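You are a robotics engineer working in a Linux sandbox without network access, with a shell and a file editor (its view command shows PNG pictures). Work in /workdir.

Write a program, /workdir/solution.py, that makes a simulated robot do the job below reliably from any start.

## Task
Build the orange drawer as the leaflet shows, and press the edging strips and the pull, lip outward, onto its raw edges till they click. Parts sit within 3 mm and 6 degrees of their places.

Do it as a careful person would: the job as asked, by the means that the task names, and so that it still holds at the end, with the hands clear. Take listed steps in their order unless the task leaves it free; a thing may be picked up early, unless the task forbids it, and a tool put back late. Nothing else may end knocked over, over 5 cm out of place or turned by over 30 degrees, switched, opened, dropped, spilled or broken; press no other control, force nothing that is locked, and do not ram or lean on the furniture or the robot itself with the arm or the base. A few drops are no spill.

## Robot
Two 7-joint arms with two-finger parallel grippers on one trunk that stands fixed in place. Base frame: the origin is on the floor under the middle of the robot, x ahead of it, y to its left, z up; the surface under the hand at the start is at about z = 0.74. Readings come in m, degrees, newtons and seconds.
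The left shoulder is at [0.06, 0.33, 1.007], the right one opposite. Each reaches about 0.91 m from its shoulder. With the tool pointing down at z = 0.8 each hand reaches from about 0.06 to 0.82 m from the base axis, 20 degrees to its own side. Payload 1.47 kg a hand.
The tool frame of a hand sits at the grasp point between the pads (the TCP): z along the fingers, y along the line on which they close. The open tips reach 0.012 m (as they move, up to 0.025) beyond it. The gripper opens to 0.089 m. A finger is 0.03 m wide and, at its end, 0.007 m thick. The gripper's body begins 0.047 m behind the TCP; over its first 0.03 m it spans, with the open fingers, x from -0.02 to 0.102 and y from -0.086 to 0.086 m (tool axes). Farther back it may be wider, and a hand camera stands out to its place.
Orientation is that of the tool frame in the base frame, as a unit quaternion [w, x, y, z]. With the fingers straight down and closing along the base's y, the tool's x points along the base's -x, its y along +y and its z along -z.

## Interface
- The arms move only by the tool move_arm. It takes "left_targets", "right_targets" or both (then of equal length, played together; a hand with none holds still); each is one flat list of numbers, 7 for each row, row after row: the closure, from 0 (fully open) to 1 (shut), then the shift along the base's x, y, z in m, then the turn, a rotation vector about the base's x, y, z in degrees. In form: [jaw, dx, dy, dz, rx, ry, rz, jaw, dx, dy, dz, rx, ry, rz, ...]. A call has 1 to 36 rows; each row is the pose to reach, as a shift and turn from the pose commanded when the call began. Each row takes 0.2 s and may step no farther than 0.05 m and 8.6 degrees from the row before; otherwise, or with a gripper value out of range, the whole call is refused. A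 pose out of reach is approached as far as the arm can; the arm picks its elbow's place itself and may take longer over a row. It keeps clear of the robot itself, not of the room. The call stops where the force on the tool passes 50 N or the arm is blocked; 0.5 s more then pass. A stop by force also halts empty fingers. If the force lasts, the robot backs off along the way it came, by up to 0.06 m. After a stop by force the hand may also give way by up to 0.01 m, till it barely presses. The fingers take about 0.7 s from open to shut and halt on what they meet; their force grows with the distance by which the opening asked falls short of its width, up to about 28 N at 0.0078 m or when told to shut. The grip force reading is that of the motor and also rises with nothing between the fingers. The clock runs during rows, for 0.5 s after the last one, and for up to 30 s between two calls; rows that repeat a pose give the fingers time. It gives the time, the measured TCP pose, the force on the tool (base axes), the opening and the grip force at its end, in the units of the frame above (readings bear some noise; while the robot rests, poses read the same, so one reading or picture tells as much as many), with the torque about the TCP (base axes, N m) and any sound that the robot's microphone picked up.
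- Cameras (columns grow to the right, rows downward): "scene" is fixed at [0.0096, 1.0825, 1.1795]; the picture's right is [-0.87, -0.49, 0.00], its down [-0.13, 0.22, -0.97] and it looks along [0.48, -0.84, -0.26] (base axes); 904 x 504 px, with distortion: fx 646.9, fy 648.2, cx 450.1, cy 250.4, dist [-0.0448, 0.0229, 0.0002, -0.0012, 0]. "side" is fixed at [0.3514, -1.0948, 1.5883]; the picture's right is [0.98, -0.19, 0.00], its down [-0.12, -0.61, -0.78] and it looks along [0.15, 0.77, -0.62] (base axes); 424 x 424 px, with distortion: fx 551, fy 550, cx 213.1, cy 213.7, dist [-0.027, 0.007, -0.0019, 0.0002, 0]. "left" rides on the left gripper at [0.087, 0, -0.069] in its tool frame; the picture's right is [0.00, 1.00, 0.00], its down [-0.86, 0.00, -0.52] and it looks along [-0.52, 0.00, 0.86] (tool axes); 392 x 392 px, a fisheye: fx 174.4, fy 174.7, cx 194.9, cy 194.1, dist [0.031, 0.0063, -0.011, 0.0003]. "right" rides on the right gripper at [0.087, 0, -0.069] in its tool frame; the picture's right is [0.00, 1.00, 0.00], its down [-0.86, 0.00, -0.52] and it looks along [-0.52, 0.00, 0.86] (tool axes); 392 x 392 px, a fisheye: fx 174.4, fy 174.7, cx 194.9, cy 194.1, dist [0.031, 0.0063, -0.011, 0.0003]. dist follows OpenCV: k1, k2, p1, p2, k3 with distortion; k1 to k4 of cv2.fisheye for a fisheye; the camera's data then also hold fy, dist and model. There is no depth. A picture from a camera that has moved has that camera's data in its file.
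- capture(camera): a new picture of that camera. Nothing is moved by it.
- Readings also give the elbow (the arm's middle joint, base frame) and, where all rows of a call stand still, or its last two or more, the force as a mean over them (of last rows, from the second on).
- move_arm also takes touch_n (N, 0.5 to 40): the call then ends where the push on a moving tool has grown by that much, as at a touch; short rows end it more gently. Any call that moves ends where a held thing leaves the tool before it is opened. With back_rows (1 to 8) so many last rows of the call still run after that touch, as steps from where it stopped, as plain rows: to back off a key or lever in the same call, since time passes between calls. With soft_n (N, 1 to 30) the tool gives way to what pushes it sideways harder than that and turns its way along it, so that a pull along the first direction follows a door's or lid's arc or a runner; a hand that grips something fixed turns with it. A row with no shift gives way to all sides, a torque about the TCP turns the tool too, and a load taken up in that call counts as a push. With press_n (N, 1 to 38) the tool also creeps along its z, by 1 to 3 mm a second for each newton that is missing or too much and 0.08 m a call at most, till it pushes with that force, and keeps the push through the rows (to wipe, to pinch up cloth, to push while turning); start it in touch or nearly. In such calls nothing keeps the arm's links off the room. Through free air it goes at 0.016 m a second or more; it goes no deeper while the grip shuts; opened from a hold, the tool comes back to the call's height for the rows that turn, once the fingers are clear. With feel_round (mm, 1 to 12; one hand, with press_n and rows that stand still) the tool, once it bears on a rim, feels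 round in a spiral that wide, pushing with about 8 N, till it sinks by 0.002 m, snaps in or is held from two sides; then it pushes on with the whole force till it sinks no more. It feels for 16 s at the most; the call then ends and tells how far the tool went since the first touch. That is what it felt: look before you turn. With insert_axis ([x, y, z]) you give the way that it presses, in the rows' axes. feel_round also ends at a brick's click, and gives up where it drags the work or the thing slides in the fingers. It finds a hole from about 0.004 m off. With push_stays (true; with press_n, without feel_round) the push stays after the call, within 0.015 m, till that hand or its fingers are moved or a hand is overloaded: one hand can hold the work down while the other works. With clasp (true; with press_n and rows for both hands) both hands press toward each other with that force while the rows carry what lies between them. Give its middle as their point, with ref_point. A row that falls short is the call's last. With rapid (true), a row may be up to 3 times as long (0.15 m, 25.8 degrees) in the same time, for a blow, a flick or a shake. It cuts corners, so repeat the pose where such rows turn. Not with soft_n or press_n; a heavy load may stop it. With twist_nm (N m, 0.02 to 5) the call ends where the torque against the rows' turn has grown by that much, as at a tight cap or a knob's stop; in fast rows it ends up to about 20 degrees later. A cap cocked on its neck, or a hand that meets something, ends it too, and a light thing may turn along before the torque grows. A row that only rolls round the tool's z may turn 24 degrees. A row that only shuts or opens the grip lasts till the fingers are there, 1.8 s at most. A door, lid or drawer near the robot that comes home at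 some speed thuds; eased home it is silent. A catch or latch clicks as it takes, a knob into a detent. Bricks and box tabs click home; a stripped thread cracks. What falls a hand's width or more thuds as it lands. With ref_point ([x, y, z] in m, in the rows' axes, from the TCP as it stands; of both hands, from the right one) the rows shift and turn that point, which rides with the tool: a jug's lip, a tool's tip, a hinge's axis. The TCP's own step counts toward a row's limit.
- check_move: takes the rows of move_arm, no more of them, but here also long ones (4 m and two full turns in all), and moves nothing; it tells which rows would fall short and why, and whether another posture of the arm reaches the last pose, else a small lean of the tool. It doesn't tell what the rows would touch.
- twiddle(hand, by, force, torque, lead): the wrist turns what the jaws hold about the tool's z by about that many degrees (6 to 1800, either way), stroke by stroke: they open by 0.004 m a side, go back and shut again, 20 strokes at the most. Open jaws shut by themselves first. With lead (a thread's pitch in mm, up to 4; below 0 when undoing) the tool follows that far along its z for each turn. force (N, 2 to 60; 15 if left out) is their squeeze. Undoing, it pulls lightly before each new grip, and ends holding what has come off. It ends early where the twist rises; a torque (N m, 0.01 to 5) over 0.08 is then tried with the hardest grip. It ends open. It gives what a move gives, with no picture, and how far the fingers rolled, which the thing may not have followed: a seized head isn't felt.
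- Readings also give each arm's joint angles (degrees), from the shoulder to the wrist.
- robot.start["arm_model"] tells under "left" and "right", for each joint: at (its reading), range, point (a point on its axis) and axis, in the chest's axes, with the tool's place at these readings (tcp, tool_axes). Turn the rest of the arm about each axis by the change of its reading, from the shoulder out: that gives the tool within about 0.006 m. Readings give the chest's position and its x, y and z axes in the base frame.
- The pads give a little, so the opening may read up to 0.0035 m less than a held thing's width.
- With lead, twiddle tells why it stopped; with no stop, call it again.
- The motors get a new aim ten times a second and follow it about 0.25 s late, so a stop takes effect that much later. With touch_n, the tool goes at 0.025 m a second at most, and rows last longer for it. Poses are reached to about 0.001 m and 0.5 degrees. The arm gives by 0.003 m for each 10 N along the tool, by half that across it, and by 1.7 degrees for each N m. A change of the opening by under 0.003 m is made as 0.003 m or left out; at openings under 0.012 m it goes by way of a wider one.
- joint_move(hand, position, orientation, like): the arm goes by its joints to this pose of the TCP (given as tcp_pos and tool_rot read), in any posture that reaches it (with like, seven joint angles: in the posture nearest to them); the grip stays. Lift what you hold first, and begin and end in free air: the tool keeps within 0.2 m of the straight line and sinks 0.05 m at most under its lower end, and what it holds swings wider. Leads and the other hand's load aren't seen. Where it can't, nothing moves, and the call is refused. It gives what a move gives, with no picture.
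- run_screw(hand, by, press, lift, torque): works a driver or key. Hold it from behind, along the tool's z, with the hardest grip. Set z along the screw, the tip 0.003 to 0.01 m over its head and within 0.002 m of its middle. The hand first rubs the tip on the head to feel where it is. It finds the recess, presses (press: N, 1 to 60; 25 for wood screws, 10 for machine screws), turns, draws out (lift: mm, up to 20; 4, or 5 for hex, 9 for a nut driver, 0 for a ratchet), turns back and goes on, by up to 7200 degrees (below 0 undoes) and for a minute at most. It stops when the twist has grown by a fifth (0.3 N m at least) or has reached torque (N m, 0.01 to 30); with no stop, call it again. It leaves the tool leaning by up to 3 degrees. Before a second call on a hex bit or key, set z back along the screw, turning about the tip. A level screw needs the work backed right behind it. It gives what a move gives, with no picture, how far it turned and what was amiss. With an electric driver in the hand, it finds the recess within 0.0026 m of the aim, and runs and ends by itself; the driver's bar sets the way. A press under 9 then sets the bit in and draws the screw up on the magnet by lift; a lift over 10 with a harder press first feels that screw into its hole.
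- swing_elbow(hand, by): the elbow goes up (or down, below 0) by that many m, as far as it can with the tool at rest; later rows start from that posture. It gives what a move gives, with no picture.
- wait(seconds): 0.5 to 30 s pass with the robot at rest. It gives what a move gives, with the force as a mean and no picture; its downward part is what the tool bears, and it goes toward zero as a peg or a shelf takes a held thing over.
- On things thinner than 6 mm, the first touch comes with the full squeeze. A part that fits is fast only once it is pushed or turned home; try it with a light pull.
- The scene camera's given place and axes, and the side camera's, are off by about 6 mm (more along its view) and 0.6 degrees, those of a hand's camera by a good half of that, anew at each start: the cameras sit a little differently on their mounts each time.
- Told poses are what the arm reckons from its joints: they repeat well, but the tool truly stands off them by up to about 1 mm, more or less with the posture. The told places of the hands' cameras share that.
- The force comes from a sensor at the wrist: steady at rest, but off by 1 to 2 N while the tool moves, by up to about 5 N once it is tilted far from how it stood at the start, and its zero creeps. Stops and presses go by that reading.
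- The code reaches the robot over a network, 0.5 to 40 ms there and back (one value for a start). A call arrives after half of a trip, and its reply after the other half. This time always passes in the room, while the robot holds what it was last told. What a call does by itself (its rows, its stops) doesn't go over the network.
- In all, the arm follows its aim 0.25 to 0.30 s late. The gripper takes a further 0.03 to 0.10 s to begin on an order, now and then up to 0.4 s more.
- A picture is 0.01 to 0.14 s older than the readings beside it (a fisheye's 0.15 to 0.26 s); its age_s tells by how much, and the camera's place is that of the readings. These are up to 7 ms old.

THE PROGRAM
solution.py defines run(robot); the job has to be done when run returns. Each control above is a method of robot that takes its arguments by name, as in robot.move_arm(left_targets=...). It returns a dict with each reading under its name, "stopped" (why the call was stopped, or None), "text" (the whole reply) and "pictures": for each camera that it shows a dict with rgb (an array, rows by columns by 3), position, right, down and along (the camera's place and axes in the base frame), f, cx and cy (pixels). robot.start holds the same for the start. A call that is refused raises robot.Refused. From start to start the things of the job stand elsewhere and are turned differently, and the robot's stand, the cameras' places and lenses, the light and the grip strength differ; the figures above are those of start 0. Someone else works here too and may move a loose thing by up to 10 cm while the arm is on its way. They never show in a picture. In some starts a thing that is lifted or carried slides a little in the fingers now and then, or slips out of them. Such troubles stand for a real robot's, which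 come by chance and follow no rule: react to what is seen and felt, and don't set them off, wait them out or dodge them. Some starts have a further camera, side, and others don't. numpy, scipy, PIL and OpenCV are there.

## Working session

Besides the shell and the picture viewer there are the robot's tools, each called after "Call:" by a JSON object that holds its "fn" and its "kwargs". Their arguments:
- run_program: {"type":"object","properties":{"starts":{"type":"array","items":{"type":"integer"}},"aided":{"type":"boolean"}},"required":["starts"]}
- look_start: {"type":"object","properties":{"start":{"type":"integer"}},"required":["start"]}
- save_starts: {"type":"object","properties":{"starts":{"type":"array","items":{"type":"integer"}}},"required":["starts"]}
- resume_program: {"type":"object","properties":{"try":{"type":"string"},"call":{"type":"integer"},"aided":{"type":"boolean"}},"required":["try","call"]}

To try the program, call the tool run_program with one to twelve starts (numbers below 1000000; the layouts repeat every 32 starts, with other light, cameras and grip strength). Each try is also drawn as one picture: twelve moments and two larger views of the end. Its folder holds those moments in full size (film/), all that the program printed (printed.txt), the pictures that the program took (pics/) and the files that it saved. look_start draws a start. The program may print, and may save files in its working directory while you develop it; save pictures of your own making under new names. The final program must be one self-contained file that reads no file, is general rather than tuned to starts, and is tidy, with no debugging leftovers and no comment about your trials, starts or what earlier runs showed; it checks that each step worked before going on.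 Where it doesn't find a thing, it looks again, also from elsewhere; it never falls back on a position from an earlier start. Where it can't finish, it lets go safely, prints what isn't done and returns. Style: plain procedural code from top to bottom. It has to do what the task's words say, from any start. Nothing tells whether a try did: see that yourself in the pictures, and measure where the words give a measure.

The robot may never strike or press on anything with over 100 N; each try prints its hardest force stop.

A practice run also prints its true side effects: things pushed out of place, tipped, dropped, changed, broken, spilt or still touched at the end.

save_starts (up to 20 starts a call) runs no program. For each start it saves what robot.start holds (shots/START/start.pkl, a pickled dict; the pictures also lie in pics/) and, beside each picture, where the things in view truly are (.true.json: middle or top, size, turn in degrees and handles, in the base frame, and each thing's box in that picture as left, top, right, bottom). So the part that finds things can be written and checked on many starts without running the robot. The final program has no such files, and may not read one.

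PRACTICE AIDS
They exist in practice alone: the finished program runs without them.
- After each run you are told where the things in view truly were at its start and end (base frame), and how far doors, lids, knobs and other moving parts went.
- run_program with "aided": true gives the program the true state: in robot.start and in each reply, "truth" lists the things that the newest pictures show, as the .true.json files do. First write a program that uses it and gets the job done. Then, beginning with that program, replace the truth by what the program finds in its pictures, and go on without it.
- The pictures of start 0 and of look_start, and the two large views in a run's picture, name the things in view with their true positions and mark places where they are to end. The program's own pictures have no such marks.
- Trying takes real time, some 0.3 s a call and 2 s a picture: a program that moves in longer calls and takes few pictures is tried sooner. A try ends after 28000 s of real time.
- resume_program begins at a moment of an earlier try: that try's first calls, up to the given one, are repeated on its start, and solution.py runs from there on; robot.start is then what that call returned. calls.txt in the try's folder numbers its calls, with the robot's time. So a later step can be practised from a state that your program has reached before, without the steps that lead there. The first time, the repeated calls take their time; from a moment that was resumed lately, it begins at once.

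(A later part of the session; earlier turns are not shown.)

```bash
cd /workdir && ls && wc -l src/*.py && cat mk.sh && cat src/a_geom.py src/b_motion.py
```

```text
dev
ent.sh
lg.sh
mk.sh
pics
runs
shots
sm.sh
solution.py
src
start0
v
  193 src/a_geom.py
  217 src/b_motion.py
  202 src/c_vision.py
  226 src/d_search.py
  268 src/e_grip.py
  277 src/f_build.py
   51 src/z_dev.py
 1434 total
#!/bin/bash
# dev build
cd /workdir; for f in src/[a-y]_*.py "$@" src/z_dev.py; do cat $f; echo; echo; done > solution.py; python3 -c "exec(open('solution.py').read())"; python3 -m pyflakes solution.py 2>/dev/null | grep -v -e 'redefinition' | head
from itertools import product
from types import SimpleNamespace

import cv2
import numpy as np
from scipy.spatial.transform import Rotation

# ---------------------------------------------------------------- frames

def frame(shift=(0, 0, 0), turn=(0, 0, 0)):
    """A 4x4 pose from a position and a rotation vector in degrees."""
    pose = np.eye(4)
    pose[:3, :3] = Rotation.from_rotvec(np.array(turn, float), degrees=True).as_matrix()
    pose[:3, 3] = shift
    return pose


def flat(x, y, z, yaw):
    return frame((x, y, z), (0, 0, yaw))


def inv(pose):
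    return np.linalg.inv(pose)


def apply(pose, points):
    return np.asarray(points) @ pose[:3, :3].T + pose[:3, 3]


def turn_of(pose):
    return Rotation.from_matrix(pose[:3, :3]).as_rotvec(degrees=True)


def unit(vectors):
    return vectors / (np.linalg.norm(vectors, axis=-1, keepdims=True) + 1e-12)


def wrap(degrees):
    return (degrees + 180) % 360 - 180


def bearing(vector):
    return np.degrees(np.arctan2(vector[1], vector[0]))


def level(pose):
    """The upright frame with this pose's origin and heading."""
    return flat(*pose[:3, 3], bearing(pose[:3, 0]))


def rolled(degrees):
    return frame(turn=(degrees, 0, 0))


def roll_of(pose):
    """How far a pose is rolled about its own x from upright."""
    return bearing([pose[2, 2], pose[2, 1]])


def raised(pose, height):
    return frame((0, 0, height)) @ pose


def nudge(axes, change):
    """The motion that a change (mm and degrees) along and about these axes makes."""
    return axes @ frame(np.array(change[:3]) / 1000, change[3:]) @ inv(axes)


def offset(pose, other):
    """Where the other pose lies in this one's axes (mm and degrees)."""
    between = inv(pose) @ other
    return np.r_[between[:3, 3] * 1000, turn_of(between)]


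# ---------------------------------------------------------------- the kit
# A part's frame lies in the middle of its top: x along it, y across, z up.

def box(length, width, top, foot, x=0.0, y=0.0):
    """Two corners of a box, from measures in mm."""
    return np.array([[x - length / 2, y - width / 2, foot], [x + length / 2, y + width / 2, top]]) / 1000


SOLIDS = {
    'bottom': [box(211.4, 171.4, 0, -16)],
    'back': [box(212, 16, 0, -50)],
    'side': [box(139, 16, 0, -50)],
    'front': [box(236, 18, 0, -58)],
    'long divider': [box(187, 6, 0, -38)],
    'short divider': [box(138.6, 6, 0, -38)],
    'long strip': [box(210.6, 15.4, 0, -8), box(203.4, 3, -8, -15)],
    'short strip': [box(137.2, 15.4, 0, -8), box(130.4, 3, -8, -15)],
    'pull': [box(234.4, 16.2, 0, -8), box(227.6, 3, -8, -15), box(99.4, 13.4, 0, -2, y=-15.5),
             box(99.4, 2, -2, -9, y=-21.2)],
}
GROOVE = box(300, 3.6, 0, -8)
CUTS = {
    'bottom': [box(50, 14.4, 0, -0.2, y=-78)],
    'back': [GROOVE],
    'side': [GROOVE] + [box(6.7, 4, 0, -50, x, -6) for x in (-23.3, 23.3)],
    'front': [GROOVE],
    'long divider': [box(6.7, 6, 0, -19.5, x) for x in (-46, 0, 46)],
    'short divider': [box(6.7, 6, -18.5, -38, x) for x in (-23.3, 23.3)],
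}
DOWELS = np.array([[-50, 78, 0], [50, 78, 0], [-75, -79, 0], [75, -79, 0],
                   [-98, -50, 0], [-98, 50, 0], [98, -50, 0], [98, 50, 0]]) / 1000
DOWEL_RINGS = np.array([[3.85, 0.4], [3.85, 9.8], [2.8, 11]]) / 1000
DOWEL_BOXES = [box(5, 5, 10, 0, x, y) for x, y, _ in DOWELS * 1000]
SIZE = {kind: np.array([*(boxes[0][1] - boxes[0][0])[:2], -min(b[0, 2] for b in boxes)])
        for kind, boxes in SOLIDS.items()}
WALLS = ('back', 'side', 'front')
DIVIDERS = ('long divider', 'short divider')
STRIPS = ('long strip', 'short strip', 'pull')
ONE_WAY = ('side', 'pull')
TABLE = 0.74
BOTTOM_HEIGHT = TABLE + SIZE['bottom'][2]
HALF_TURN = flat(0, 0, 0, 180)

# The leaflet's steps: each part's place in the frame of the bottom, whose FRONT label lies at -y.
STEPS = [
    ('back', [flat(0, 0.078, 0.05, 0)]),
    ('side', [flat(-0.098, 0, 0.05, 90), flat(0.098, 0, 0.05, -90)]),
    ('front', [flat(0, -0.079, 0.058, 0)]),
    ('long divider', [flat(0, y, 0.038, 0) for y in (0.0233, -0.0233)]),
    ('short divider', [flat(x, 0, 0.038, 90) for x in (0, -0.046, 0.046)]),
    ('long strip', [flat(0, 0.078, 0.059, 0)]),
    ('short strip', [flat(x, 0, 0.059, 90) for x in (-0.098, 0.098)]),
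    ('pull', [flat(0, -0.079, 0.067, 0)]),
]

# The way down to each kind of seat: heights above it, and shifts toward the back that pass the other walls.
WAY_IN = {kind: np.array(way) / 1000 for kinds, way in (
    (['back'], [(25, 0), (18, 0), (14, 0), (0, 0)]),
    (['side', 'front'], [(57, -2.5), (18, -2.5), (14, 0), (0, 0)]),
    (['long divider'], [(66, 0), (60, 0), (54, 0), (40, 0), (6, 0)]),
    (['short divider'], [(68, 1.5), (64, 1.5), (54, 1.5), (54, -1.2), (45, -1.2), (42, 0), (22, 0), (6, 0)]),
    (STRIPS, [(26, 0), (19, 0), (13, 0), (3, 0)])) for kind in kinds}


def alone(kind):
    """A model of one part. A model is a list of parts with their places in it."""
    return [(kind, np.eye(4))]


def solids_of(model, pose):
    return [(pose @ place, SOLIDS[kind] + DOWEL_BOXES * (kind == 'bottom')) for kind, place in model]


def corners(boxes):
    return np.array([corner for solid in boxes for corner in product(*solid.T)])


def distances(points, solids):
    """How far each point lies from the nearest of the solids."""
    nearest = np.ones(len(points))
    for pose, boxes in solids:
        local = apply(inv(pose), points)
        for low, high in boxes:
            nearest = np.minimum(nearest, np.linalg.norm(local - np.clip(local, low, high), axis=1))
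    return nearest


def inside(boxes, points):
    found = np.zeros(points.shape[:-1], bool)
    for low, high in boxes:
        found |= np.all((points > low) & (points < high), axis=-1)
    return found


def find_edges(kind):
    """The edges of a part in short pieces: their middles and half lengths."""
    solids, cuts = SOLIDS[kind], CUTS.get(kind, [])
    levels = [np.unique(np.round(np.array(solids + cuts)[:, :, a], 6)) for a in range(3)]
    middles, halves = [], []
    for a in range(3):
        along, first, second = np.roll(np.eye(3), -a, axis=0)
        around = 5e-5 * np.array([first + second, first - second, second - first, -first - second])
        between = (levels[a][1:] + levels[a][:-1]) / 2
        for b in levels[(a + 1) % 3]:
            for c in levels[(a + 2) % 3]:
                base = b * first + c * second
                probes = base + between[:, None, None] * along + around
                filled = (inside(solids, probes) & ~inside(cuts, probes)).sum(1)
                sharp = (filled == 1) | (filled == 3) & (kind in STRIPS)
                steps = np.diff(np.r_[0, sharp, 0])
                for start, end in zip(levels[a][steps > 0] + 0.001, levels[a][steps < 0] - 0.001):
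                    count = int(np.ceil((end - start - 0.0005) / 0.012))
                    for i in range(count):
                        middles.append(base + (start + (i + 0.5) * (end - start) / count) * along)
                        halves.append((end - start) / count / 2 * along)
    return np.array(middles), np.array(halves)


EDGES = {kind: find_edges(kind) for kind in SOLIDS}
# ---------------------------------------------------------------- the arms

HANDS = ('left', 'right')
OTHER = {'left': 'right', 'right': 'left'}
SIDE = {'left': 1, 'right': -1}
SHOULDER = {hand: np.array([0.06, 0.33 * SIDE[hand], 1.007]) for hand in HANDS}
CAMERA = np.array([0.087, 0, -0.069])
LENS = frame(CAMERA, (0, -31.1, 0)) @ flat(0, 0, 0, 90)
DOWN = frame(turn=(180, 0, 0))
OPEN = 0.089
TIP = 0.0253
REACH = 0.64
CLEAR_HEIGHT = TABLE + 0.1

cell = SimpleNamespace()


def tool(hand):
    w, x, y, z = cell.reading[hand + '_tool_rot']
    return frame(cell.reading[hand + '_tcp_pos'], Rotation.from_quat([x, y, z, w]).as_rotvec(degrees=True))


def opening(hand):
    return cell.reading[hand + '_grip_width']


def force(hand):
    return np.array(cell.reading[hand + '_force'])


def tip_length(width):
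    """How far the finger tips stand beyond the TCP at this opening."""
    return np.interp(width, [0, 0.015, 0.032, 0.048, 0.062, 0.076, OPEN], [0.0243, TIP, TIP, 0.0237, 0.0211, 0.0175, 0.0127])


def heading(pose):
    """Which way the camera's side of a hand faces, whatever the hand's lean."""
    return bearing([pose[0, 0] - pose[1, 1], pose[1, 0] + pose[0, 1]])


def stretch(hand, pose):
    """The distance from the shoulder to the wrist that a tool pose takes."""
    x, y, z = apply(inv(pose), SHOULDER[hand])
    return np.hypot(np.hypot(x, y) - 0.076, z + 0.247)


def wrist_turn(hand, pose):
    """How far from its middle the last joint stands, roughly, at a tool pose."""
    return wrap(heading(pose) - bearing(pose[:3, 3] - SHOULDER[hand]))


def leaned(hand, pose, pivot=(0, 0, 0)):
    """The pose, leaned toward the shoulder just as far as the arm needs to reach it."""
    point = apply(pose, pivot)
    axes = flat(*point, bearing(point - SHOULDER[hand]))
    for lean in range(46):
        result = nudge(axes, [0, 0, 0, 0, -lean, 0]) @ pose
        if stretch(hand, result) <= REACH:
            break
    return result


def line(start, goal, step=0.045, spin=None):
    """Poses that lead from start to goal; spin is the turn about the vertical on the way."""
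    if spin is None:
        spin = wrap(heading(goal) - heading(start))
    shift = goal[:3, 3] - start[:3, 3]
    lean = turn_of(flat(0, 0, 0, -spin) @ goal @ inv(start))
    count = int(max(np.linalg.norm(shift) / step, (abs(spin) + np.linalg.norm(lean)) / 8.2)) + 1
    poses = []
    for share in np.arange(1, count + 1) / count:
        pose = flat(0, 0, 0, spin * share) @ frame(turn=lean * share) @ start
        pose[:3, 3] = start[:3, 3] + shift * share
        poses.append(pose)
    return poses


def as_rows(hand, start, poses):
    closure = float(np.clip(1 - cell.jaw[hand] / OPEN, 0, 1))
    return [float(value) for pose in poses
            for value in (closure, *(pose[:3, 3] - start[:3, 3]), *turn_of(pose @ inv(start)))]


def listen(reply):
    cell.clicked |= any(sound in reply['text'].partition('heard:')[2] for sound in ('snap', 'click'))
    return reply


def note_aim(hand, aim, options, settled):
    """Keep track of the commanded pose, from which the next call's rows count."""
    if cell.reading['stopped'] or 'press_n' in options:
        way = unit(np.array(options.get('insert_axis', (aim - cell.aim[hand])[:3, 3])))
        aim = frame(way * (way @ (tool(hand) - aim)[:3, 3])) @ aim
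    error = offset(aim, tool(hand))
    if np.linalg.norm(force(hand)) < 7 and (abs(error[:3]).max() > 2.5 or abs(error[3:]).max() > 1.5):
        aim = tool(hand)
    elif abs(error[:3]).max() > 15 or abs(error[3:]).max() > 6:
        aim = tool(hand)
    elif 'feel_round' in options:
        aim = frame((tool(hand) - aim)[:3, 3]) @ aim
    elif settled:
        aim = nudge(aim, error / 4) @ aim
    cell.aim[hand] = aim


def check_load(hand):
    part = cell.held[hand]
    if part and (opening(hand) < 0.002 or 'left the tool' in (cell.reading['stopped'] or '')):
        cell.held[hand], cell.last_seen[part.kind] = None, tool(hand) @ part.grip
        raise RuntimeError(f'the {part.kind} slipped out of the fingers')


def follow(hand, poses, **options):
    """Run a hand through the poses. Returns whether it got through them."""
    while poses:
        start = cell.aim[hand]
        count = min(len(poses), 36)
        count = next((i for i in range(1, count) if np.linalg.norm(turn_of(poses[i] @ inv(start))) > 170), count)
        rows = {hand + '_targets': as_rows(hand, start, poses[:count])}
        cell.reading = listen(cell.robot.move_arm(**rows, **options))
        log_call(hand, options)  # DEV
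        note_aim(hand, poses[count - 1], options, settled=not options and count > 4)
        check_load(hand)
        if cell.reading['stopped'] or 'out of reach' in cell.reading['text']:
            return False
        poses = poses[count:] and line(cell.aim[hand], poses[count]) + poses[count + 1:]
    return True


def move(hand, goal, step=0.045, **options):
    return follow(hand, line(cell.aim[hand], goal, step) + [goal] * (not options), **options)


def set_jaw(hand, width):
    cell.jaw[hand] = width
    follow(hand, [cell.aim[hand]] * 3)


def turn_between(hand, start, goal):
    """The turn about the vertical that keeps the last joint inside its range."""
    joint = cell.reading[hand + '_joint angles'][6] * SIDE[hand]
    now = joint + wrap(wrist_turn(hand, start) - joint)
    swing = wrap(bearing(goal[:3, 3] - SHOULDER[hand]) - bearing(start[:3, 3] - SHOULDER[hand]))
    return wrist_turn(hand, goal) - now + swing


def aloft(hand, pose):
    """The pose, raised till the fingers and their load pass over everything on the table."""
    points = np.array(list(product((-0.015, 0.015), (-0.03, 0.03), [TIP])))
    if cell.held[hand]:
        points = np.r_[points, apply(cell.held[hand].grip, corners(SOLIDS[cell.held[hand].kind]))]
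    return leaned(hand, raised(pose, max(0, CLEAR_HEIGHT - apply(pose, points)[:, 2].min())))


def route(hand, goal):
    """Poses that lead up, across and down to the goal, making wide turns well short of the leaflet."""
    start = cell.aim[hand]
    first, last = aloft(hand, start), aloft(hand, goal)
    spin = turn_between(hand, first, last)
    before, after = first.copy(), last.copy()
    if abs(spin) > 25 or np.linalg.norm(first[:2, 3] - last[:2, 3]) > 0.1:
        for pose in (before, after):
            pose[0, 3] = min(pose[0, 3], cell.turning_x + 0.5 * max(0, pose[2, 3] - 0.88))
    poses = []
    for a, b, turn in ((start, first, None), (first, before, None), (before, after, spin), (after, last, None)):
        if not np.allclose(a, b) or turn:
            poses += line(a, b, spin=turn)
    return poses + [last]


def arrived(hand, goal):
    error = abs(offset(goal, tool(hand)))
    return error[:3].max() < 3 and error[3:].max() < 1.5


def unwind(hand, goal):
    """High over the table, bring the arm into its plain posture, with the elbow up and facing the goal."""
    way = bearing(goal[:3, 3] - SHOULDER[hand])
    near, far = (flat(*SHOULDER[hand][:2], 1.08, way) @ flat(out, 0, 0, heading(goal) - way) @ DOWN
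                 for out in (0.47, 0.57))
    follow(hand, route(hand, near))
    try:
        cell.reading = cell.robot.swing_elbow(hand=hand, by=0.2)
        cell.reading = cell.robot.joint_move(
            hand=hand, position=far[:3, 3].tolist(), like=[-way * SIDE[hand], 12, 0, 85, 0, 83,
                                                           wrist_turn(hand, far) * SIDE[hand]],
            orientation=np.roll(Rotation.from_matrix(far[:3, :3]).as_quat(), 1).tolist())
    except cell.robot.Refused as refusal:
        print('The arm keeps its posture:', refusal)
    log('UNWIND', hand, cell.reading[hand + '_joint angles'], offset(far, tool(hand)))  # DEV
    cell.aim[hand] = tool(hand)


def travel(hand, goal):
    """Take a hand over everything on the table to a place above the goal. Returns whether it got there."""
    for attempt in range(3):
        complete = follow(hand, route(hand, goal))
        if cell.reading['stopped']:
            raise RuntimeError(f'the {hand} arm was stopped on its way')
        cramped = attempt == 0 and abs(cell.reading[hand + '_joint angles'][0]) > 155
        if arrived(hand, aloft(hand, goal)) and not cramped:
            return True
        log('SHORT', hand, cell.reading[hand + '_joint angles'], offset(aloft(hand, goal), tool(hand)))  # DEV
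        if cramped or attempt < 2 and not complete:
            unwind(hand, goal)
    return False


def back_off(hand, distance):
    move(hand, leaned(hand, cell.aim[hand] @ frame((0, 0, -distance))), 0.015)


def park(hand):
    """Take a hand out of the other's way, to its own side of the table."""
    goal = flat(0.33, 0.5 * SIDE[hand], 1.0, 20 * SIDE[hand]) @ DOWN
    if np.linalg.norm(tool(hand)[:3, 3] - goal[:3, 3]) > 0.01:
        travel(hand, goal)
```

```bash
cd /workdir && cat src/c_vision.py
```

```text
# ---------------------------------------------------------------- measuring in pictures

def snap(hand):
    """A picture of a hand's camera, as brightness and two colour differences."""
    data = listen(cell.robot.capture(camera=hand))['pictures'][hand]
    half = opening(hand) * 500
    fingers = [box(34, 16, tip_length(opening(hand)) * 1000 + 1, -70, y=s * (half + 7.5)) for s in (-1, 1)]
    knuckles = [box(36, 45, -18, -70, y=s * (half + 24)) for s in (-1, 1)]
    mix = np.array([[0.33, 1, -0.5], [0.34, 0, 1], [0.33, -1, -0.5]], np.float32)
    mix[:, 1:] -= mix[:, :1] * cell.tint[hand]
    picture = SimpleNamespace(
        hand=hand, tool=tool(hand), image=data['rgb'].astype(np.float32) @ mix,
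        gripper=fingers + knuckles + [box(76, 150, -48, -200)],
        focal=np.array([data['f'], data['fy']]), centre=np.array([data['cx'], data['cy']]), dist=data['dist'])
    log_picture(picture, data)  # DEV
    return picture


def eye(picture):
    return picture.tool @ LENS @ cell.mount[picture.hand]


def project(picture, points):
    local = apply(inv(eye(picture)), points)
    radius = np.hypot(local[..., 0], local[..., 1]) + 1e-12
    angle = np.minimum(np.arctan2(radius, local[..., 2]), 1.3)
    scale = angle * np.polyval([*picture.dist[::-1], 1], angle ** 2) / radius
    return local[..., :2] * scale[..., None] * picture.focal + picture.centre


def colours(picture, points):
    pixels = project(picture, points).astype(np.float32)
    samples = cv2.remap(picture.image, pixels.reshape(1, -1, 2), None, cv2.INTER_LINEAR)
    return samples.reshape(*pixels.shape[:-1], 3)


def visible(picture, points, blockers):
    """Which points lie inside the picture and behind neither the gripper nor the blockers."""
    origin = eye(picture)[:3, 3]
    seen = np.linalg.norm(project(picture, points) - picture.centre, axis=-1) < picture.image.shape[0] / 2 - 7
    points = points + unit(origin - points) * 0.0004
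    for pose, boxes in [(picture.tool, picture.gripper), *blockers]:
        start = apply(inv(pose), origin)
        rays = (points - origin) @ pose[:3, :3] + 1e-12
        for low, high in boxes:
            a, b = (low - start) / rays, (high - start) / rays
            enter, leave = np.minimum(a, b).max(-1), np.maximum(a, b).min(-1)
            seen &= (enter >= leave) | (enter >= 1) | (leave <= 0)
    return seen


def dowel_outlines(origin):
    """Edge pieces on the dowels' outlines, as they are seen from a point."""
    rays = unit(DOWELS + [0, 0, 0.006] - origin)[:, None]
    sideways = unit(np.cross(rays, [0, 0, 1.0]))
    angles = np.radians([0, 0, 50, 90, 130, 180, 180, 230, 270, 310])[:, None]
    outward = sideways * np.cos(angles) + np.cross(rays, sideways) * np.sin(angles)
    rings = unit(outward * [1, 1, 0])[:, :, None] * DOWEL_RINGS[:, :1] + DOWEL_RINGS[:, 1:] * [0, 0, 1]
    outermost = (rings * outward[:, :, None]).sum(-1).argmax(-1)
    points = np.take_along_axis(rings, outermost[..., None, None], 2)[:, :, 0]
    points[:, [0, 1, 5, 6], 2] = [0.003, 0.008, 0.003, 0.008]
    return (DOWELS[:, None] + points).reshape(-1, 3), np.cross(outward, rays).reshape(-1, 3) * 0.0007


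def edges_in_view(picture, model, pose, blockers):
    """The model's edge pieces that the picture can show, with their normals in the picture."""
    origin = eye(picture)[:3, 3]
    pieces = [(pose @ place, *EDGES[kind]) for kind, place in model]
    if model[0][0] == 'bottom':
        pieces.append((pose, *dowel_outlines(apply(inv(pose), origin))))
    middles = np.concatenate([apply(place, points) for place, points, _ in pieces])
    halves = np.concatenate([spans @ place[:3, :3].T for place, _, spans in pieces])
    spans = project(picture, middles + halves) - project(picture, middles - halves)
    keep = visible(picture, middles, solids_of(model, pose) + list(blockers))
    keep &= np.linalg.norm(spans, axis=1) > 0.6
    middles, halves, spans = middles[keep], halves[keep], spans[keep]
    pixels, tangents = project(picture, middles), unit(spans)
    normals = tangents @ [[0, 1], [-1, 0]]
    # Of two edges that run together in the picture, only the nearer one is measured.
    apart = abs(pixels @ normals.T - (pixels * normals).sum(1))
    along = abs(pixels @ tangents.T - (pixels * tangents).sum(1))
    depth = np.linalg.norm(np.cross(middles - origin, unit(halves)), axis=1)
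    keep = ~((apart < 2) & (along < 0.6 * np.linalg.norm(spans, axis=1)) & (abs(tangents @ tangents.T) > 0.95)
             & (depth[:, None] > depth + 0.003)).any(1)
    return middles[keep], halves[keep], normals[keep]


def scan_edges(picture, model, pose, axes, reach, blockers):
    """For each edge piece in view: where it lies, how its picture moves with the model (pixels for
    each mm and degree about the axes), and the places and strengths of the steps in colour across it."""
    middles, halves, normals = edges_in_view(picture, model, pose, blockers)
    across = np.arange(-reach - 1, reach + 1.01, 0.5)
    profile = np.zeros((0, len(across), 3))
    if len(middles):
        pixels = project(picture, middles[:, None] + np.linspace(-0.86, 0.86, 7)[:, None] * halves[:, None])
        grid = (pixels[:, :, None] + across[:, None] * normals[:, None, None]).astype(np.float32)
        samples = cv2.remap(picture.image, grid.reshape(len(middles), -1, 2), None, cv2.INTER_CUBIC)
        profile = samples.reshape(len(middles), 7, len(across), 3).mean(1)
    slope = np.linalg.norm(profile[:, 2:] - profile[:, :-2], axis=-1)
    before, here, after = slope[:, :-2], slope[:, 1:-1], slope[:, 2:]
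    peak = (here >= before) & (here > after)
    places = across[2:-2] + peak * 0.25 * (before - after) / np.minimum(before - 2 * here + after, -1e-6)
    contrast = here / (profile[:, 2:-2, 0] + 30)
    pixels = project(picture, middles)
    shifts = np.stack([((project(picture, middles + axis * 1e-5) - pixels) * normals).sum(1) * 100
                       for axis in axes[:3, :3].T], axis=1)
    turns = np.cross(apply(inv(axes), middles), shifts) * np.radians(1000)
    return (apply(inv(pose), middles), halves @ pose[:3, :3], np.c_[shifts, turns], places,
            peak * contrast ** 2 / (contrast ** 2 + 0.05 ** 2))


def match(places, strengths, expected, blur):
    """Each edge piece's miss from its likeliest step in colour, and the weight of that step."""
    weights = strengths * np.exp(-0.5 * ((places - expected[:, None]) / blur) ** 2)
    best = (np.arange(len(places)), weights.argmax(1))
    return places[best] - expected, weights[best]


def coarse_change(gains, strengths, spread):
    """Search a few axes at a time for the change that lays most edges on steps in colour."""
    soft = np.pad(cv2.GaussianBlur(cv2.dilate(strengths, np.ones((1, 3))), (5, 1), 0), ((0, 0), (1, 1)))
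    middle, change = soft.shape[1] // 2, np.zeros(6)
    for group in ([1, 5], [0], [2, 4], [1, 3], [0]):
        trials = np.tile(change, (21 ** len(group), 1))
        trials[:, group] = np.array(list(product(np.linspace(-2.5, 2.5, 21), repeat=len(group)))) * spread[group]
        columns = np.clip(np.rint(trials @ gains.T * 2).astype(int) + middle, 0, 2 * middle)
        scores = soft[np.arange(len(soft)), columns].sum(1) - 0.1 * ((trials / spread) ** 2).sum(1)
        change = trials[scores.argmax()]
    return change


def fit(pictures, model, guess, spread, reaches=(8, 3, 2), blockers=(), axes=None):
    """Lay a model's edges on those in the pictures. spread tells how far off the guess may be,
    in mm and degrees, along and about the axes (the guess's level frame unless given)."""
    axes = level(guess) if axes is None else axes
    spread, total = np.array(spread, float), np.zeros(6)
    for reach in reaches:
        scans = [scan_edges(p, model, nudge(axes, total) @ guess, axes, reach, blockers) for p in pictures]
        middles, halves, gains, places, strengths = (np.concatenate(column) for column in zip(*scans))
        change = coarse_change(gains, strengths, spread) if reach > 4 and len(gains) else np.zeros(6)
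        for blur in min(reach, 3) * np.array([0.45, 0.4, 0.3, 0.3]):
            misses, weights = match(places, strengths, gains @ change, blur)
            firmness = gains.T @ (gains * weights[:, None]) / 0.16 + np.diag(spread ** -2)
            change += np.linalg.solve(firmness, gains.T @ (weights * misses) / 0.16 - (total + change) / spread ** 2)
        total += change
    weights = match(places, strengths, gains @ change, 0.8)[1]
    ends = (abs(halves[:, 0]) < 1e-5) & (abs(middles[:, 0]) > SIZE[model[0][0]][0] / 2 - 0.003)
    return SimpleNamespace(pose=nudge(axes, total) @ guess, change=total, firmness=firmness,
                           score=weights.sum() / (len(weights) + 3), merit=(weights - 0.45).sum(),
                           ends=weights[ends].sum() / (ends.sum() + 0.5))


def viewpoint(hand, x, y, height, yaw=0, pitch=25):
    """The tool pose that puts the camera this high over a point of the table, or as near to that
    as the leaflet and the hand's own shoulder allow."""
    camera = flat(min(x, cell.turning_x + 0.15), y, TABLE + height, yaw)
    pose = camera @ DOWN @ frame(turn=(0, pitch, 0)) @ frame(-CAMERA)
    while stretch(hand, pose) < 0.19 or apply(pose, (0, 0, -0.25))[0] < 0.17:
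        pose[0, 3] += 0.01
    return leaned(hand, pose, CAMERA)


def look_from(hand, pose):
    park(OTHER[hand])
    if not cell.held[hand]:
        cell.jaw[hand] = OPEN
    travel(hand, pose)
    return snap(hand)


def calibrate(hand):
    """Find how the camera sits on the hand, and its colour cast, from views all round the drawer's bottom."""
    x, y = cell.drawer[:2, 3]
    ahead = bearing(cell.drawer[:3, 3] - SHOULDER[hand])
    pictures = []
    for turn, height, pitch, out in ((-95, 0.25, 20, 0), (-90, 0.19, 0, 0.04), (0, 0.2, 15, 0.03),
                                     (0, 0.27, 30, 0), (90, 0.19, 0, 0.04), (95, 0.25, 20, 0)):
        spot = apply(flat(x - 0.02, y, 0, ahead + turn), (out, 0, 0))
        pictures.append(look_from(hand, viewpoint(hand, *spot[:2], height, ahead + turn, pitch)))
    model, wobble = alone('bottom'), np.diag(np.array([0.5, 0.5, 0.5, 0.1, 0.1, 0.1]) ** 2)
    for spread, reach in (((5, 5, 3, 0.3, 0.3, 1), 14), ((2, 2, 2, 0.5, 0.5, 0.5), 5), ((3, 3, 3, 1, 1, 1), 3)):
        prior = np.array([4, 4, 5, 0.4, 0.4, 0.4, 50, 50, 0.3, 0.05, 0.05, 10]) ** -2.0
        so_far = np.r_[offset(np.eye(4), cell.mount[hand]), np.zeros(6)]
        firmness, pull, used = np.diag(prior), -prior * so_far, 0
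        for picture in pictures:
            seen = fit([picture], model, cell.drawer, spread, (reach, 3, 2))
            if seen.score > 0.45:
                by_mount = [offset(seen.pose, nudge(eye(picture), step) @ seen.pose) * 100 for step in np.eye(6) / 100]
                gains = np.c_[-np.array(by_mount).T, np.eye(6)]
                trust = inv(inv(seen.firmness) + wobble)
                firmness += gains.T @ trust @ gains
                pull += gains.T @ trust @ offset(cell.drawer, seen.pose)
                used += 1
        change = np.linalg.solve(firmness, pull)
        cell.mount[hand] = cell.mount[hand] @ nudge(np.eye(4), change[:6])
        cell.drawer = cell.drawer @ flat(*change[6:8] / 1000, 0, change[11])
    plain = apply(cell.drawer, list(product((-0.06, 0, 0.06), (-0.05, 0, 0.05), [0])))
    grey = np.concatenate([colours(picture, plain) for picture in pictures])
    cell.tint[hand] += np.median(grey[:, 1:] / (grey[:, :1] + 1), axis=0)
    log('mount', hand, offset(np.eye(4), cell.mount[hand]), offset(np.eye(4), cell.drawer), used)  # DEV
    if used < 4:
        raise RuntimeError('the bottom is not where it was seen')
```

```bash
cd /workdir && cat src/d_search.py
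```

```text
# ---------------------------------------------------------------- finding parts

GRID = 0.002
WORK_AREA = np.array([[0.1, -0.62], [1.02, 0.7]])
TOP_LOOK = {'pull': 'grey', 'long strip': 'red', 'short strip': 'red'}
FACE_LOOK = {'back': 'grey', 'side': 'grey', 'front': 'red'}


def likeness(colour, look):
    """How much colours look like raw wood, like the red parts or like the grey ones."""
    brightness = np.maximum(colour[..., 0], 0) + 10
    warm, green = colour[..., 1] / brightness, colour[..., 2] / brightness
    if look == 'wood':
        return np.log(brightness) + 2 * green + np.clip(warm, 0, 0.27) * 1.6
    if look == 'red':
        return np.minimum(0.3 * warm - 5 * green, 0.7)
    return 0.2 * np.log(brightness) - 3 * np.clip(abs(warm - 0.04), 0.03, 0.16)


def top_view(pictures, look, height, area):
    """A map of the likeness in a level plane, in which only what lies in that plane is sharp."""
    size = np.ceil((area[1] - area[0]) / GRID / 4).astype(int)
    x, y = (area[0, a] + (np.arange(size[a]) * 4 + 1.5) * GRID for a in range(2))
    points = np.stack([*np.meshgrid(x, y), np.full(size[::-1], height)], axis=-1)
    total, weights = 0, 1e-9
    for picture in pictures:
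        weight = visible(picture, points, []) / np.linalg.norm(points - eye(picture)[:3, 3], axis=-1) ** 4
        coarse = np.dstack([project(picture, points), weight]).astype(np.float32)
        fine = cv2.resize(coarse, None, fx=4, fy=4)
        total += fine[..., 2] * cv2.remap(likeness(picture.image, look), fine[..., 0], fine[..., 1], cv2.INTER_LINEAR)
        weights += fine[..., 2]
    usual = np.median((total / weights)[weights >= np.mean(weights)])
    return (total + 4 * usual) / (weights + 4)


def rectangles(view, area, length, width, count):
    """The places (contrast, x, y, yaw) where a rectangle stands out most from all that borders on it."""
    def mean(image, along, across):
        return cv2.blur(image, (int(along / GRID / 2) * 2 + 1, int(across / GRID / 2) * 2 + 1))

    def either(image, distance, axis, choose):
        return choose(*(np.roll(image, way * round(distance / GRID), axis) for way in (-1, 1)))

    found, middle, usual = [], np.array(view.shape[::-1]) / 2, float(np.median(view))
    for yaw in range(0, 180, 3):
        turn = flat(0, 0, 0, yaw)[:2, :2]
        half = abs(turn.T) @ middle
        back = np.c_[turn, middle - turn @ half]
        turned = cv2.warpAffine(view, back, (2 * half).astype(int), flags=cv2.WARP_INVERSE_MAP | cv2.INTER_LINEAR,
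                                borderValue=usual)
        stripe, patch = mean(turned, length, 0.004), mean(turned, 0.012, width - 0.003)
        inner = cv2.erode(mean(patch, 0.03, 0), np.ones((1, int((length - 0.04) / GRID) | 1)))
        flanks = inner - either(stripe, width / 2 + 0.005, 0, np.maximum)
        ends = np.minimum(inner, either(patch, length / 2 - 0.008, 1, np.minimum))
        ends -= either(patch, length / 2 + 0.008, 1, np.maximum)
        contrast = 0.8 * np.minimum(flanks, ends) + 0.1 * (flanks + ends)
        for _ in range(count):
            _, best, _, (column, row) = cv2.minMaxLoc(contrast)
            found.append((best, *(area[0] + back @ [column, row, 1] * GRID), yaw))
            contrast[max(0, row - 8):row + 9, max(0, column - 30):column + 31] = -9
    return found


def obstacles(but=None):
    """The solids of the drawer and of the known loose parts."""
    return solids_of(cell.built, cell.drawer) + [(part.pose, SOLIDS[part.kind]) for part in cell.loose if part is not but]


def to_middle(kind):
    return frame((0, 0, -0.006 if kind in STRIPS else -SIZE[kind][2] / 2))


def taken(kind, pose):
    """Whether a known part already lies where this one would."""
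    spine = apply(pose @ to_middle(kind), np.linspace(-0.45, 0.45, 19)[:, None] * [SIZE[kind][0], 0, 0])
    return np.mean(distances(spine, obstacles()) < 0.0015) > 0.4


def sightings(pictures, kind, area, fallen, count):
    """Rough poses at which the pictures may show such a part, the likeliest first."""
    length, width, height = SIZE[kind]
    rests = np.arange(0, 0.08, 0.012) if fallen else (-0.002, 0.012) if kind in STRIPS else (0, 0.006)
    postures = [(0, TOP_LOOK.get(kind, 'wood'), width, height)]
    if fallen and kind not in STRIPS:
        postures.append((90, FACE_LOOK.get(kind, 'wood'), height, width))
    found = []
    for (roll, look, across, tall), rest in product(postures, rests):
        view = top_view(pictures, look, TABLE + rest + tall, area)
        for contrast, x, y, yaw in rectangles(view, area, length, across, count + 4):
            found.append((contrast, x, y, TABLE + rest + tall / 2, yaw, roll))
    best = []
    for contrast, x, y, z, yaw, roll in sorted(found, reverse=True):
        if len(best) < count and all(np.hypot(*(other.pose[:2, 3] - (x, y))) > 0.022 for other in best):
            pose = flat(x, y, z, yaw) @ rolled(roll) @ frame((0, 0, height / 2))
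            if not taken(kind, pose):
                best.append(SimpleNamespace(kind=kind, pose=pose, contrast=contrast, fallen=fallen))
    return best


def nearest(pictures, pose, count):
    """The pictures that show a place from closest by."""
    points = apply(pose, [(x, 0, 0) for x in (-0.06, 0, 0.06)])
    showing = [picture for picture in pictures if visible(picture, points, []).sum() > 1]
    return sorted(showing, key=lambda picture: np.linalg.norm((eye(picture) - pose)[:3, 3]))[:count] or pictures[:1]


def unrest(kind, pose):
    """How unlikely it is that a part has come to rest in this pose."""
    stable = (0, 16, 44, 90, 180) if kind == 'pull' else (0, 45, 90, 180) if kind in STRIPS else (0, 90)
    sunk = TABLE - apply(pose, corners(SOLIDS[kind]))[:, 2].min()
    return np.clip(abs(abs(roll_of(pose)) - np.array(stable)).min() - 4, 0, 8) + max(0, sunk - 0.002) * 3000


def refine(pictures, part):
    """Lay a part's edges on those in the pictures in each way that it may lie, and keep the best."""
    kind, middle, blockers = part.kind, to_middle(part.kind), obstacles(part)
    tumbled = part.fallen or kind in STRIPS
    spread = (2, 2, 3, 2, 2.5, 1) if tumbled else (2, 1.5, 3, 0.3, 1.5, 1)
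    guesses = [part.pose @ middle @ rolled(roll) @ flat(0, 0, 0, turn) @ inv(middle)
               for roll in range(0, 360, 15 if tumbled else 360) for turn in (0, 180)[:1 + (kind in ONE_WAY)]]
    fits = [fit(pictures, alone(kind), guess, spread, (8, 3, 2), blockers, level(part.pose @ middle)) for guess in guesses]
    best = max(fits, key=lambda seen: seen.merit - unrest(kind, seen.pose))
    part.pose, part.score, part.ends = best.pose, best.score, best.ends
    part.margin = dev_margin(kind, best, fits)  # DEV


def missing(kind):
    """How many parts of a kind are still needed but not known."""
    return [name for name, _ in cell.to_do].count(kind) - [part.kind for part in cell.loose].count(kind)


def find_parts(pictures, kind):
    """Add the parts of a kind that the pictures show standing about to the known ones."""
    candidates = sightings(pictures, kind, WORK_AREA, False, missing(kind) + 2)
    for part in candidates:
        refine(nearest(pictures, part.pose, 5), part)
    for part in sorted(candidates, key=lambda part: -part.score - 0.5 * part.ends - part.contrast):
        plausible = part.score > 0.48 and part.ends > 0.25 and part.contrast > (0.05 if kind == 'pull' else 0.18)
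        if plausible and missing(kind) and not taken(kind, part.pose):
            cell.loose.append(part)
    log_candidates(kind, candidates)  # DEV


def survey(shift):
    """Pictures of the whole table, each hand taking those of its own side."""
    x, y = cell.turning_x + shift, cell.drawer[1, 3]
    stations = ((-0.17, 0.14), (-0.02, 0.14), (0.13, 0.14), (0.13, 0.34), (-0.02, 0.34), (-0.17, 0.34))
    return [look_from(hand, viewpoint(hand, x + ahead, y + (aside - shift) * SIDE[hand], 0.27))
            for hand in HANDS for ahead, aside in stations]


def nearer_hand(pose):
    return 'left' if pose[1, 3] > 0 else 'right'


def look_around(hand, pose):
    x, y = pose[:2, 3]
    stations = ((0, 0), (0.12, -0.1), (0.12, 0.1), (-0.12, 0.1), (-0.12, -0.1))
    return [look_from(hand, viewpoint(hand, x + ahead, y + aside, 0.23)) for ahead, aside in stations]


def examine(hand, part):
    """Look at a part from both of its sides and from above, to see how it lies."""
    above = min((level(part.pose), level(part.pose) @ HALF_TURN), key=lambda pose: abs(wrist_turn(hand, pose @ DOWN)))
    pictures = [look_from(hand, viewpoint(hand, *apply(above, (0.05, aside, 0))[:2], 0.19, bearing(above[:3, 0]), 0))
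                for aside in (-0.2, -0.09, 0.09, 0.2, 0)]
    refine(pictures, part)
    log(' examined', part.kind, part.score, part.ends, 'roll', roll_of(part.pose), 'margin', part.margin)  # DEV
    return pictures


def find_stray(pictures, kind, area):
    """Look closely at what may be such a part lying anyhow, and add the first that is one to the known ones."""
    candidates = sightings(pictures, kind, area, True, 6)
    candidates += [SimpleNamespace(kind=kind, pose=cell.drawer @ place, contrast=0.3, fallen=True)
                   for name, place in cell.to_do[:1] if name == kind]
    for part in candidates:
        refine(nearest(pictures, part.pose, 5), part)
    log_candidates(kind, candidates)  # DEV
    for part in sorted(candidates, key=lambda part: -part.score - 0.3 * part.ends - 0.5 * part.contrast)[:3]:
        if part.score > 0.42:
            examine(nearer_hand(part.pose), part)
            if part.score > 0.6 and not taken(kind, part.pose):
                cell.loose.append(part)
                return True
    return False


def search(kind):
    """Look for a part round where one was last seen, and then all over the table."""
    last = cell.last_seen.get(kind)
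    if last is not None and find_stray(look_around(nearer_hand(last), last), kind, last[:2, 3] + [[-0.26], [0.26]]):
        return
    for shift in (0.04, -0.06):
        cell.views = survey(shift)
        if find_stray(cell.views, kind, WORK_AREA):
            return
    raise RuntimeError(f'no {kind} is to be seen')


def bare(pictures, points):
    """Whether the pictures show the blue table top under each of these points."""
    points = np.c_[points[:, :2], np.full(len(points), TABLE)]
    blue, total = 0, 1
    for picture in pictures:
        colour = colours(picture, points)
        weight = visible(picture, points, []) / np.linalg.norm(points - eye(picture)[:3, 3], axis=1) ** 4
        blue, total = blue + weight * (colour[:, 1] < -0.03 * colour[:, 0]), total + weight
    return blue / total > 0.3


def find_drawer(pictures):
    """Find the drawer where it was, or else by its FRONT label. Returns whether the pictures show it."""
    view, labels = top_view(pictures, 'red', BOTTOM_HEIGHT, WORK_AREA), []
    for _, x, y, yaw in sorted(rectangles(view, WORK_AREA, 0.05, 0.014, 4), reverse=True):
        if len(labels) < 5 and all(np.hypot(*(label[:2, 3] - (x, y))) > 0.03 for label in labels):
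            labels.append(flat(x, y, BOTTOM_HEIGHT, yaw))
    guesses = [cell.drawer @ flat(0, 0, 0, turn) for turn in range(-24, 25, 8)]
    guesses += [label @ flat(0, 0, 0, turn + error) @ frame((0, 0.078, 0))
                for label in labels for turn in (0, 180) for error in (-8, 0, 8)]
    fits = [fit(pictures, cell.built, guess, (4, 4, 2, 0.3, 0.3, 2), (14, 5, 2)) for guess in guesses]
    best = max(fits, key=lambda seen: seen.score)
    log('drawer', offset(np.eye(4), best.pose), np.array([seen.score for seen in fits[:12]]))  # DEV
    if best.score > 0.5:
        cell.drawer = flat(*best.pose[:2, 3], BOTTOM_HEIGHT, bearing(best.pose[:3, 0]))
    return best.score > 0.5
```

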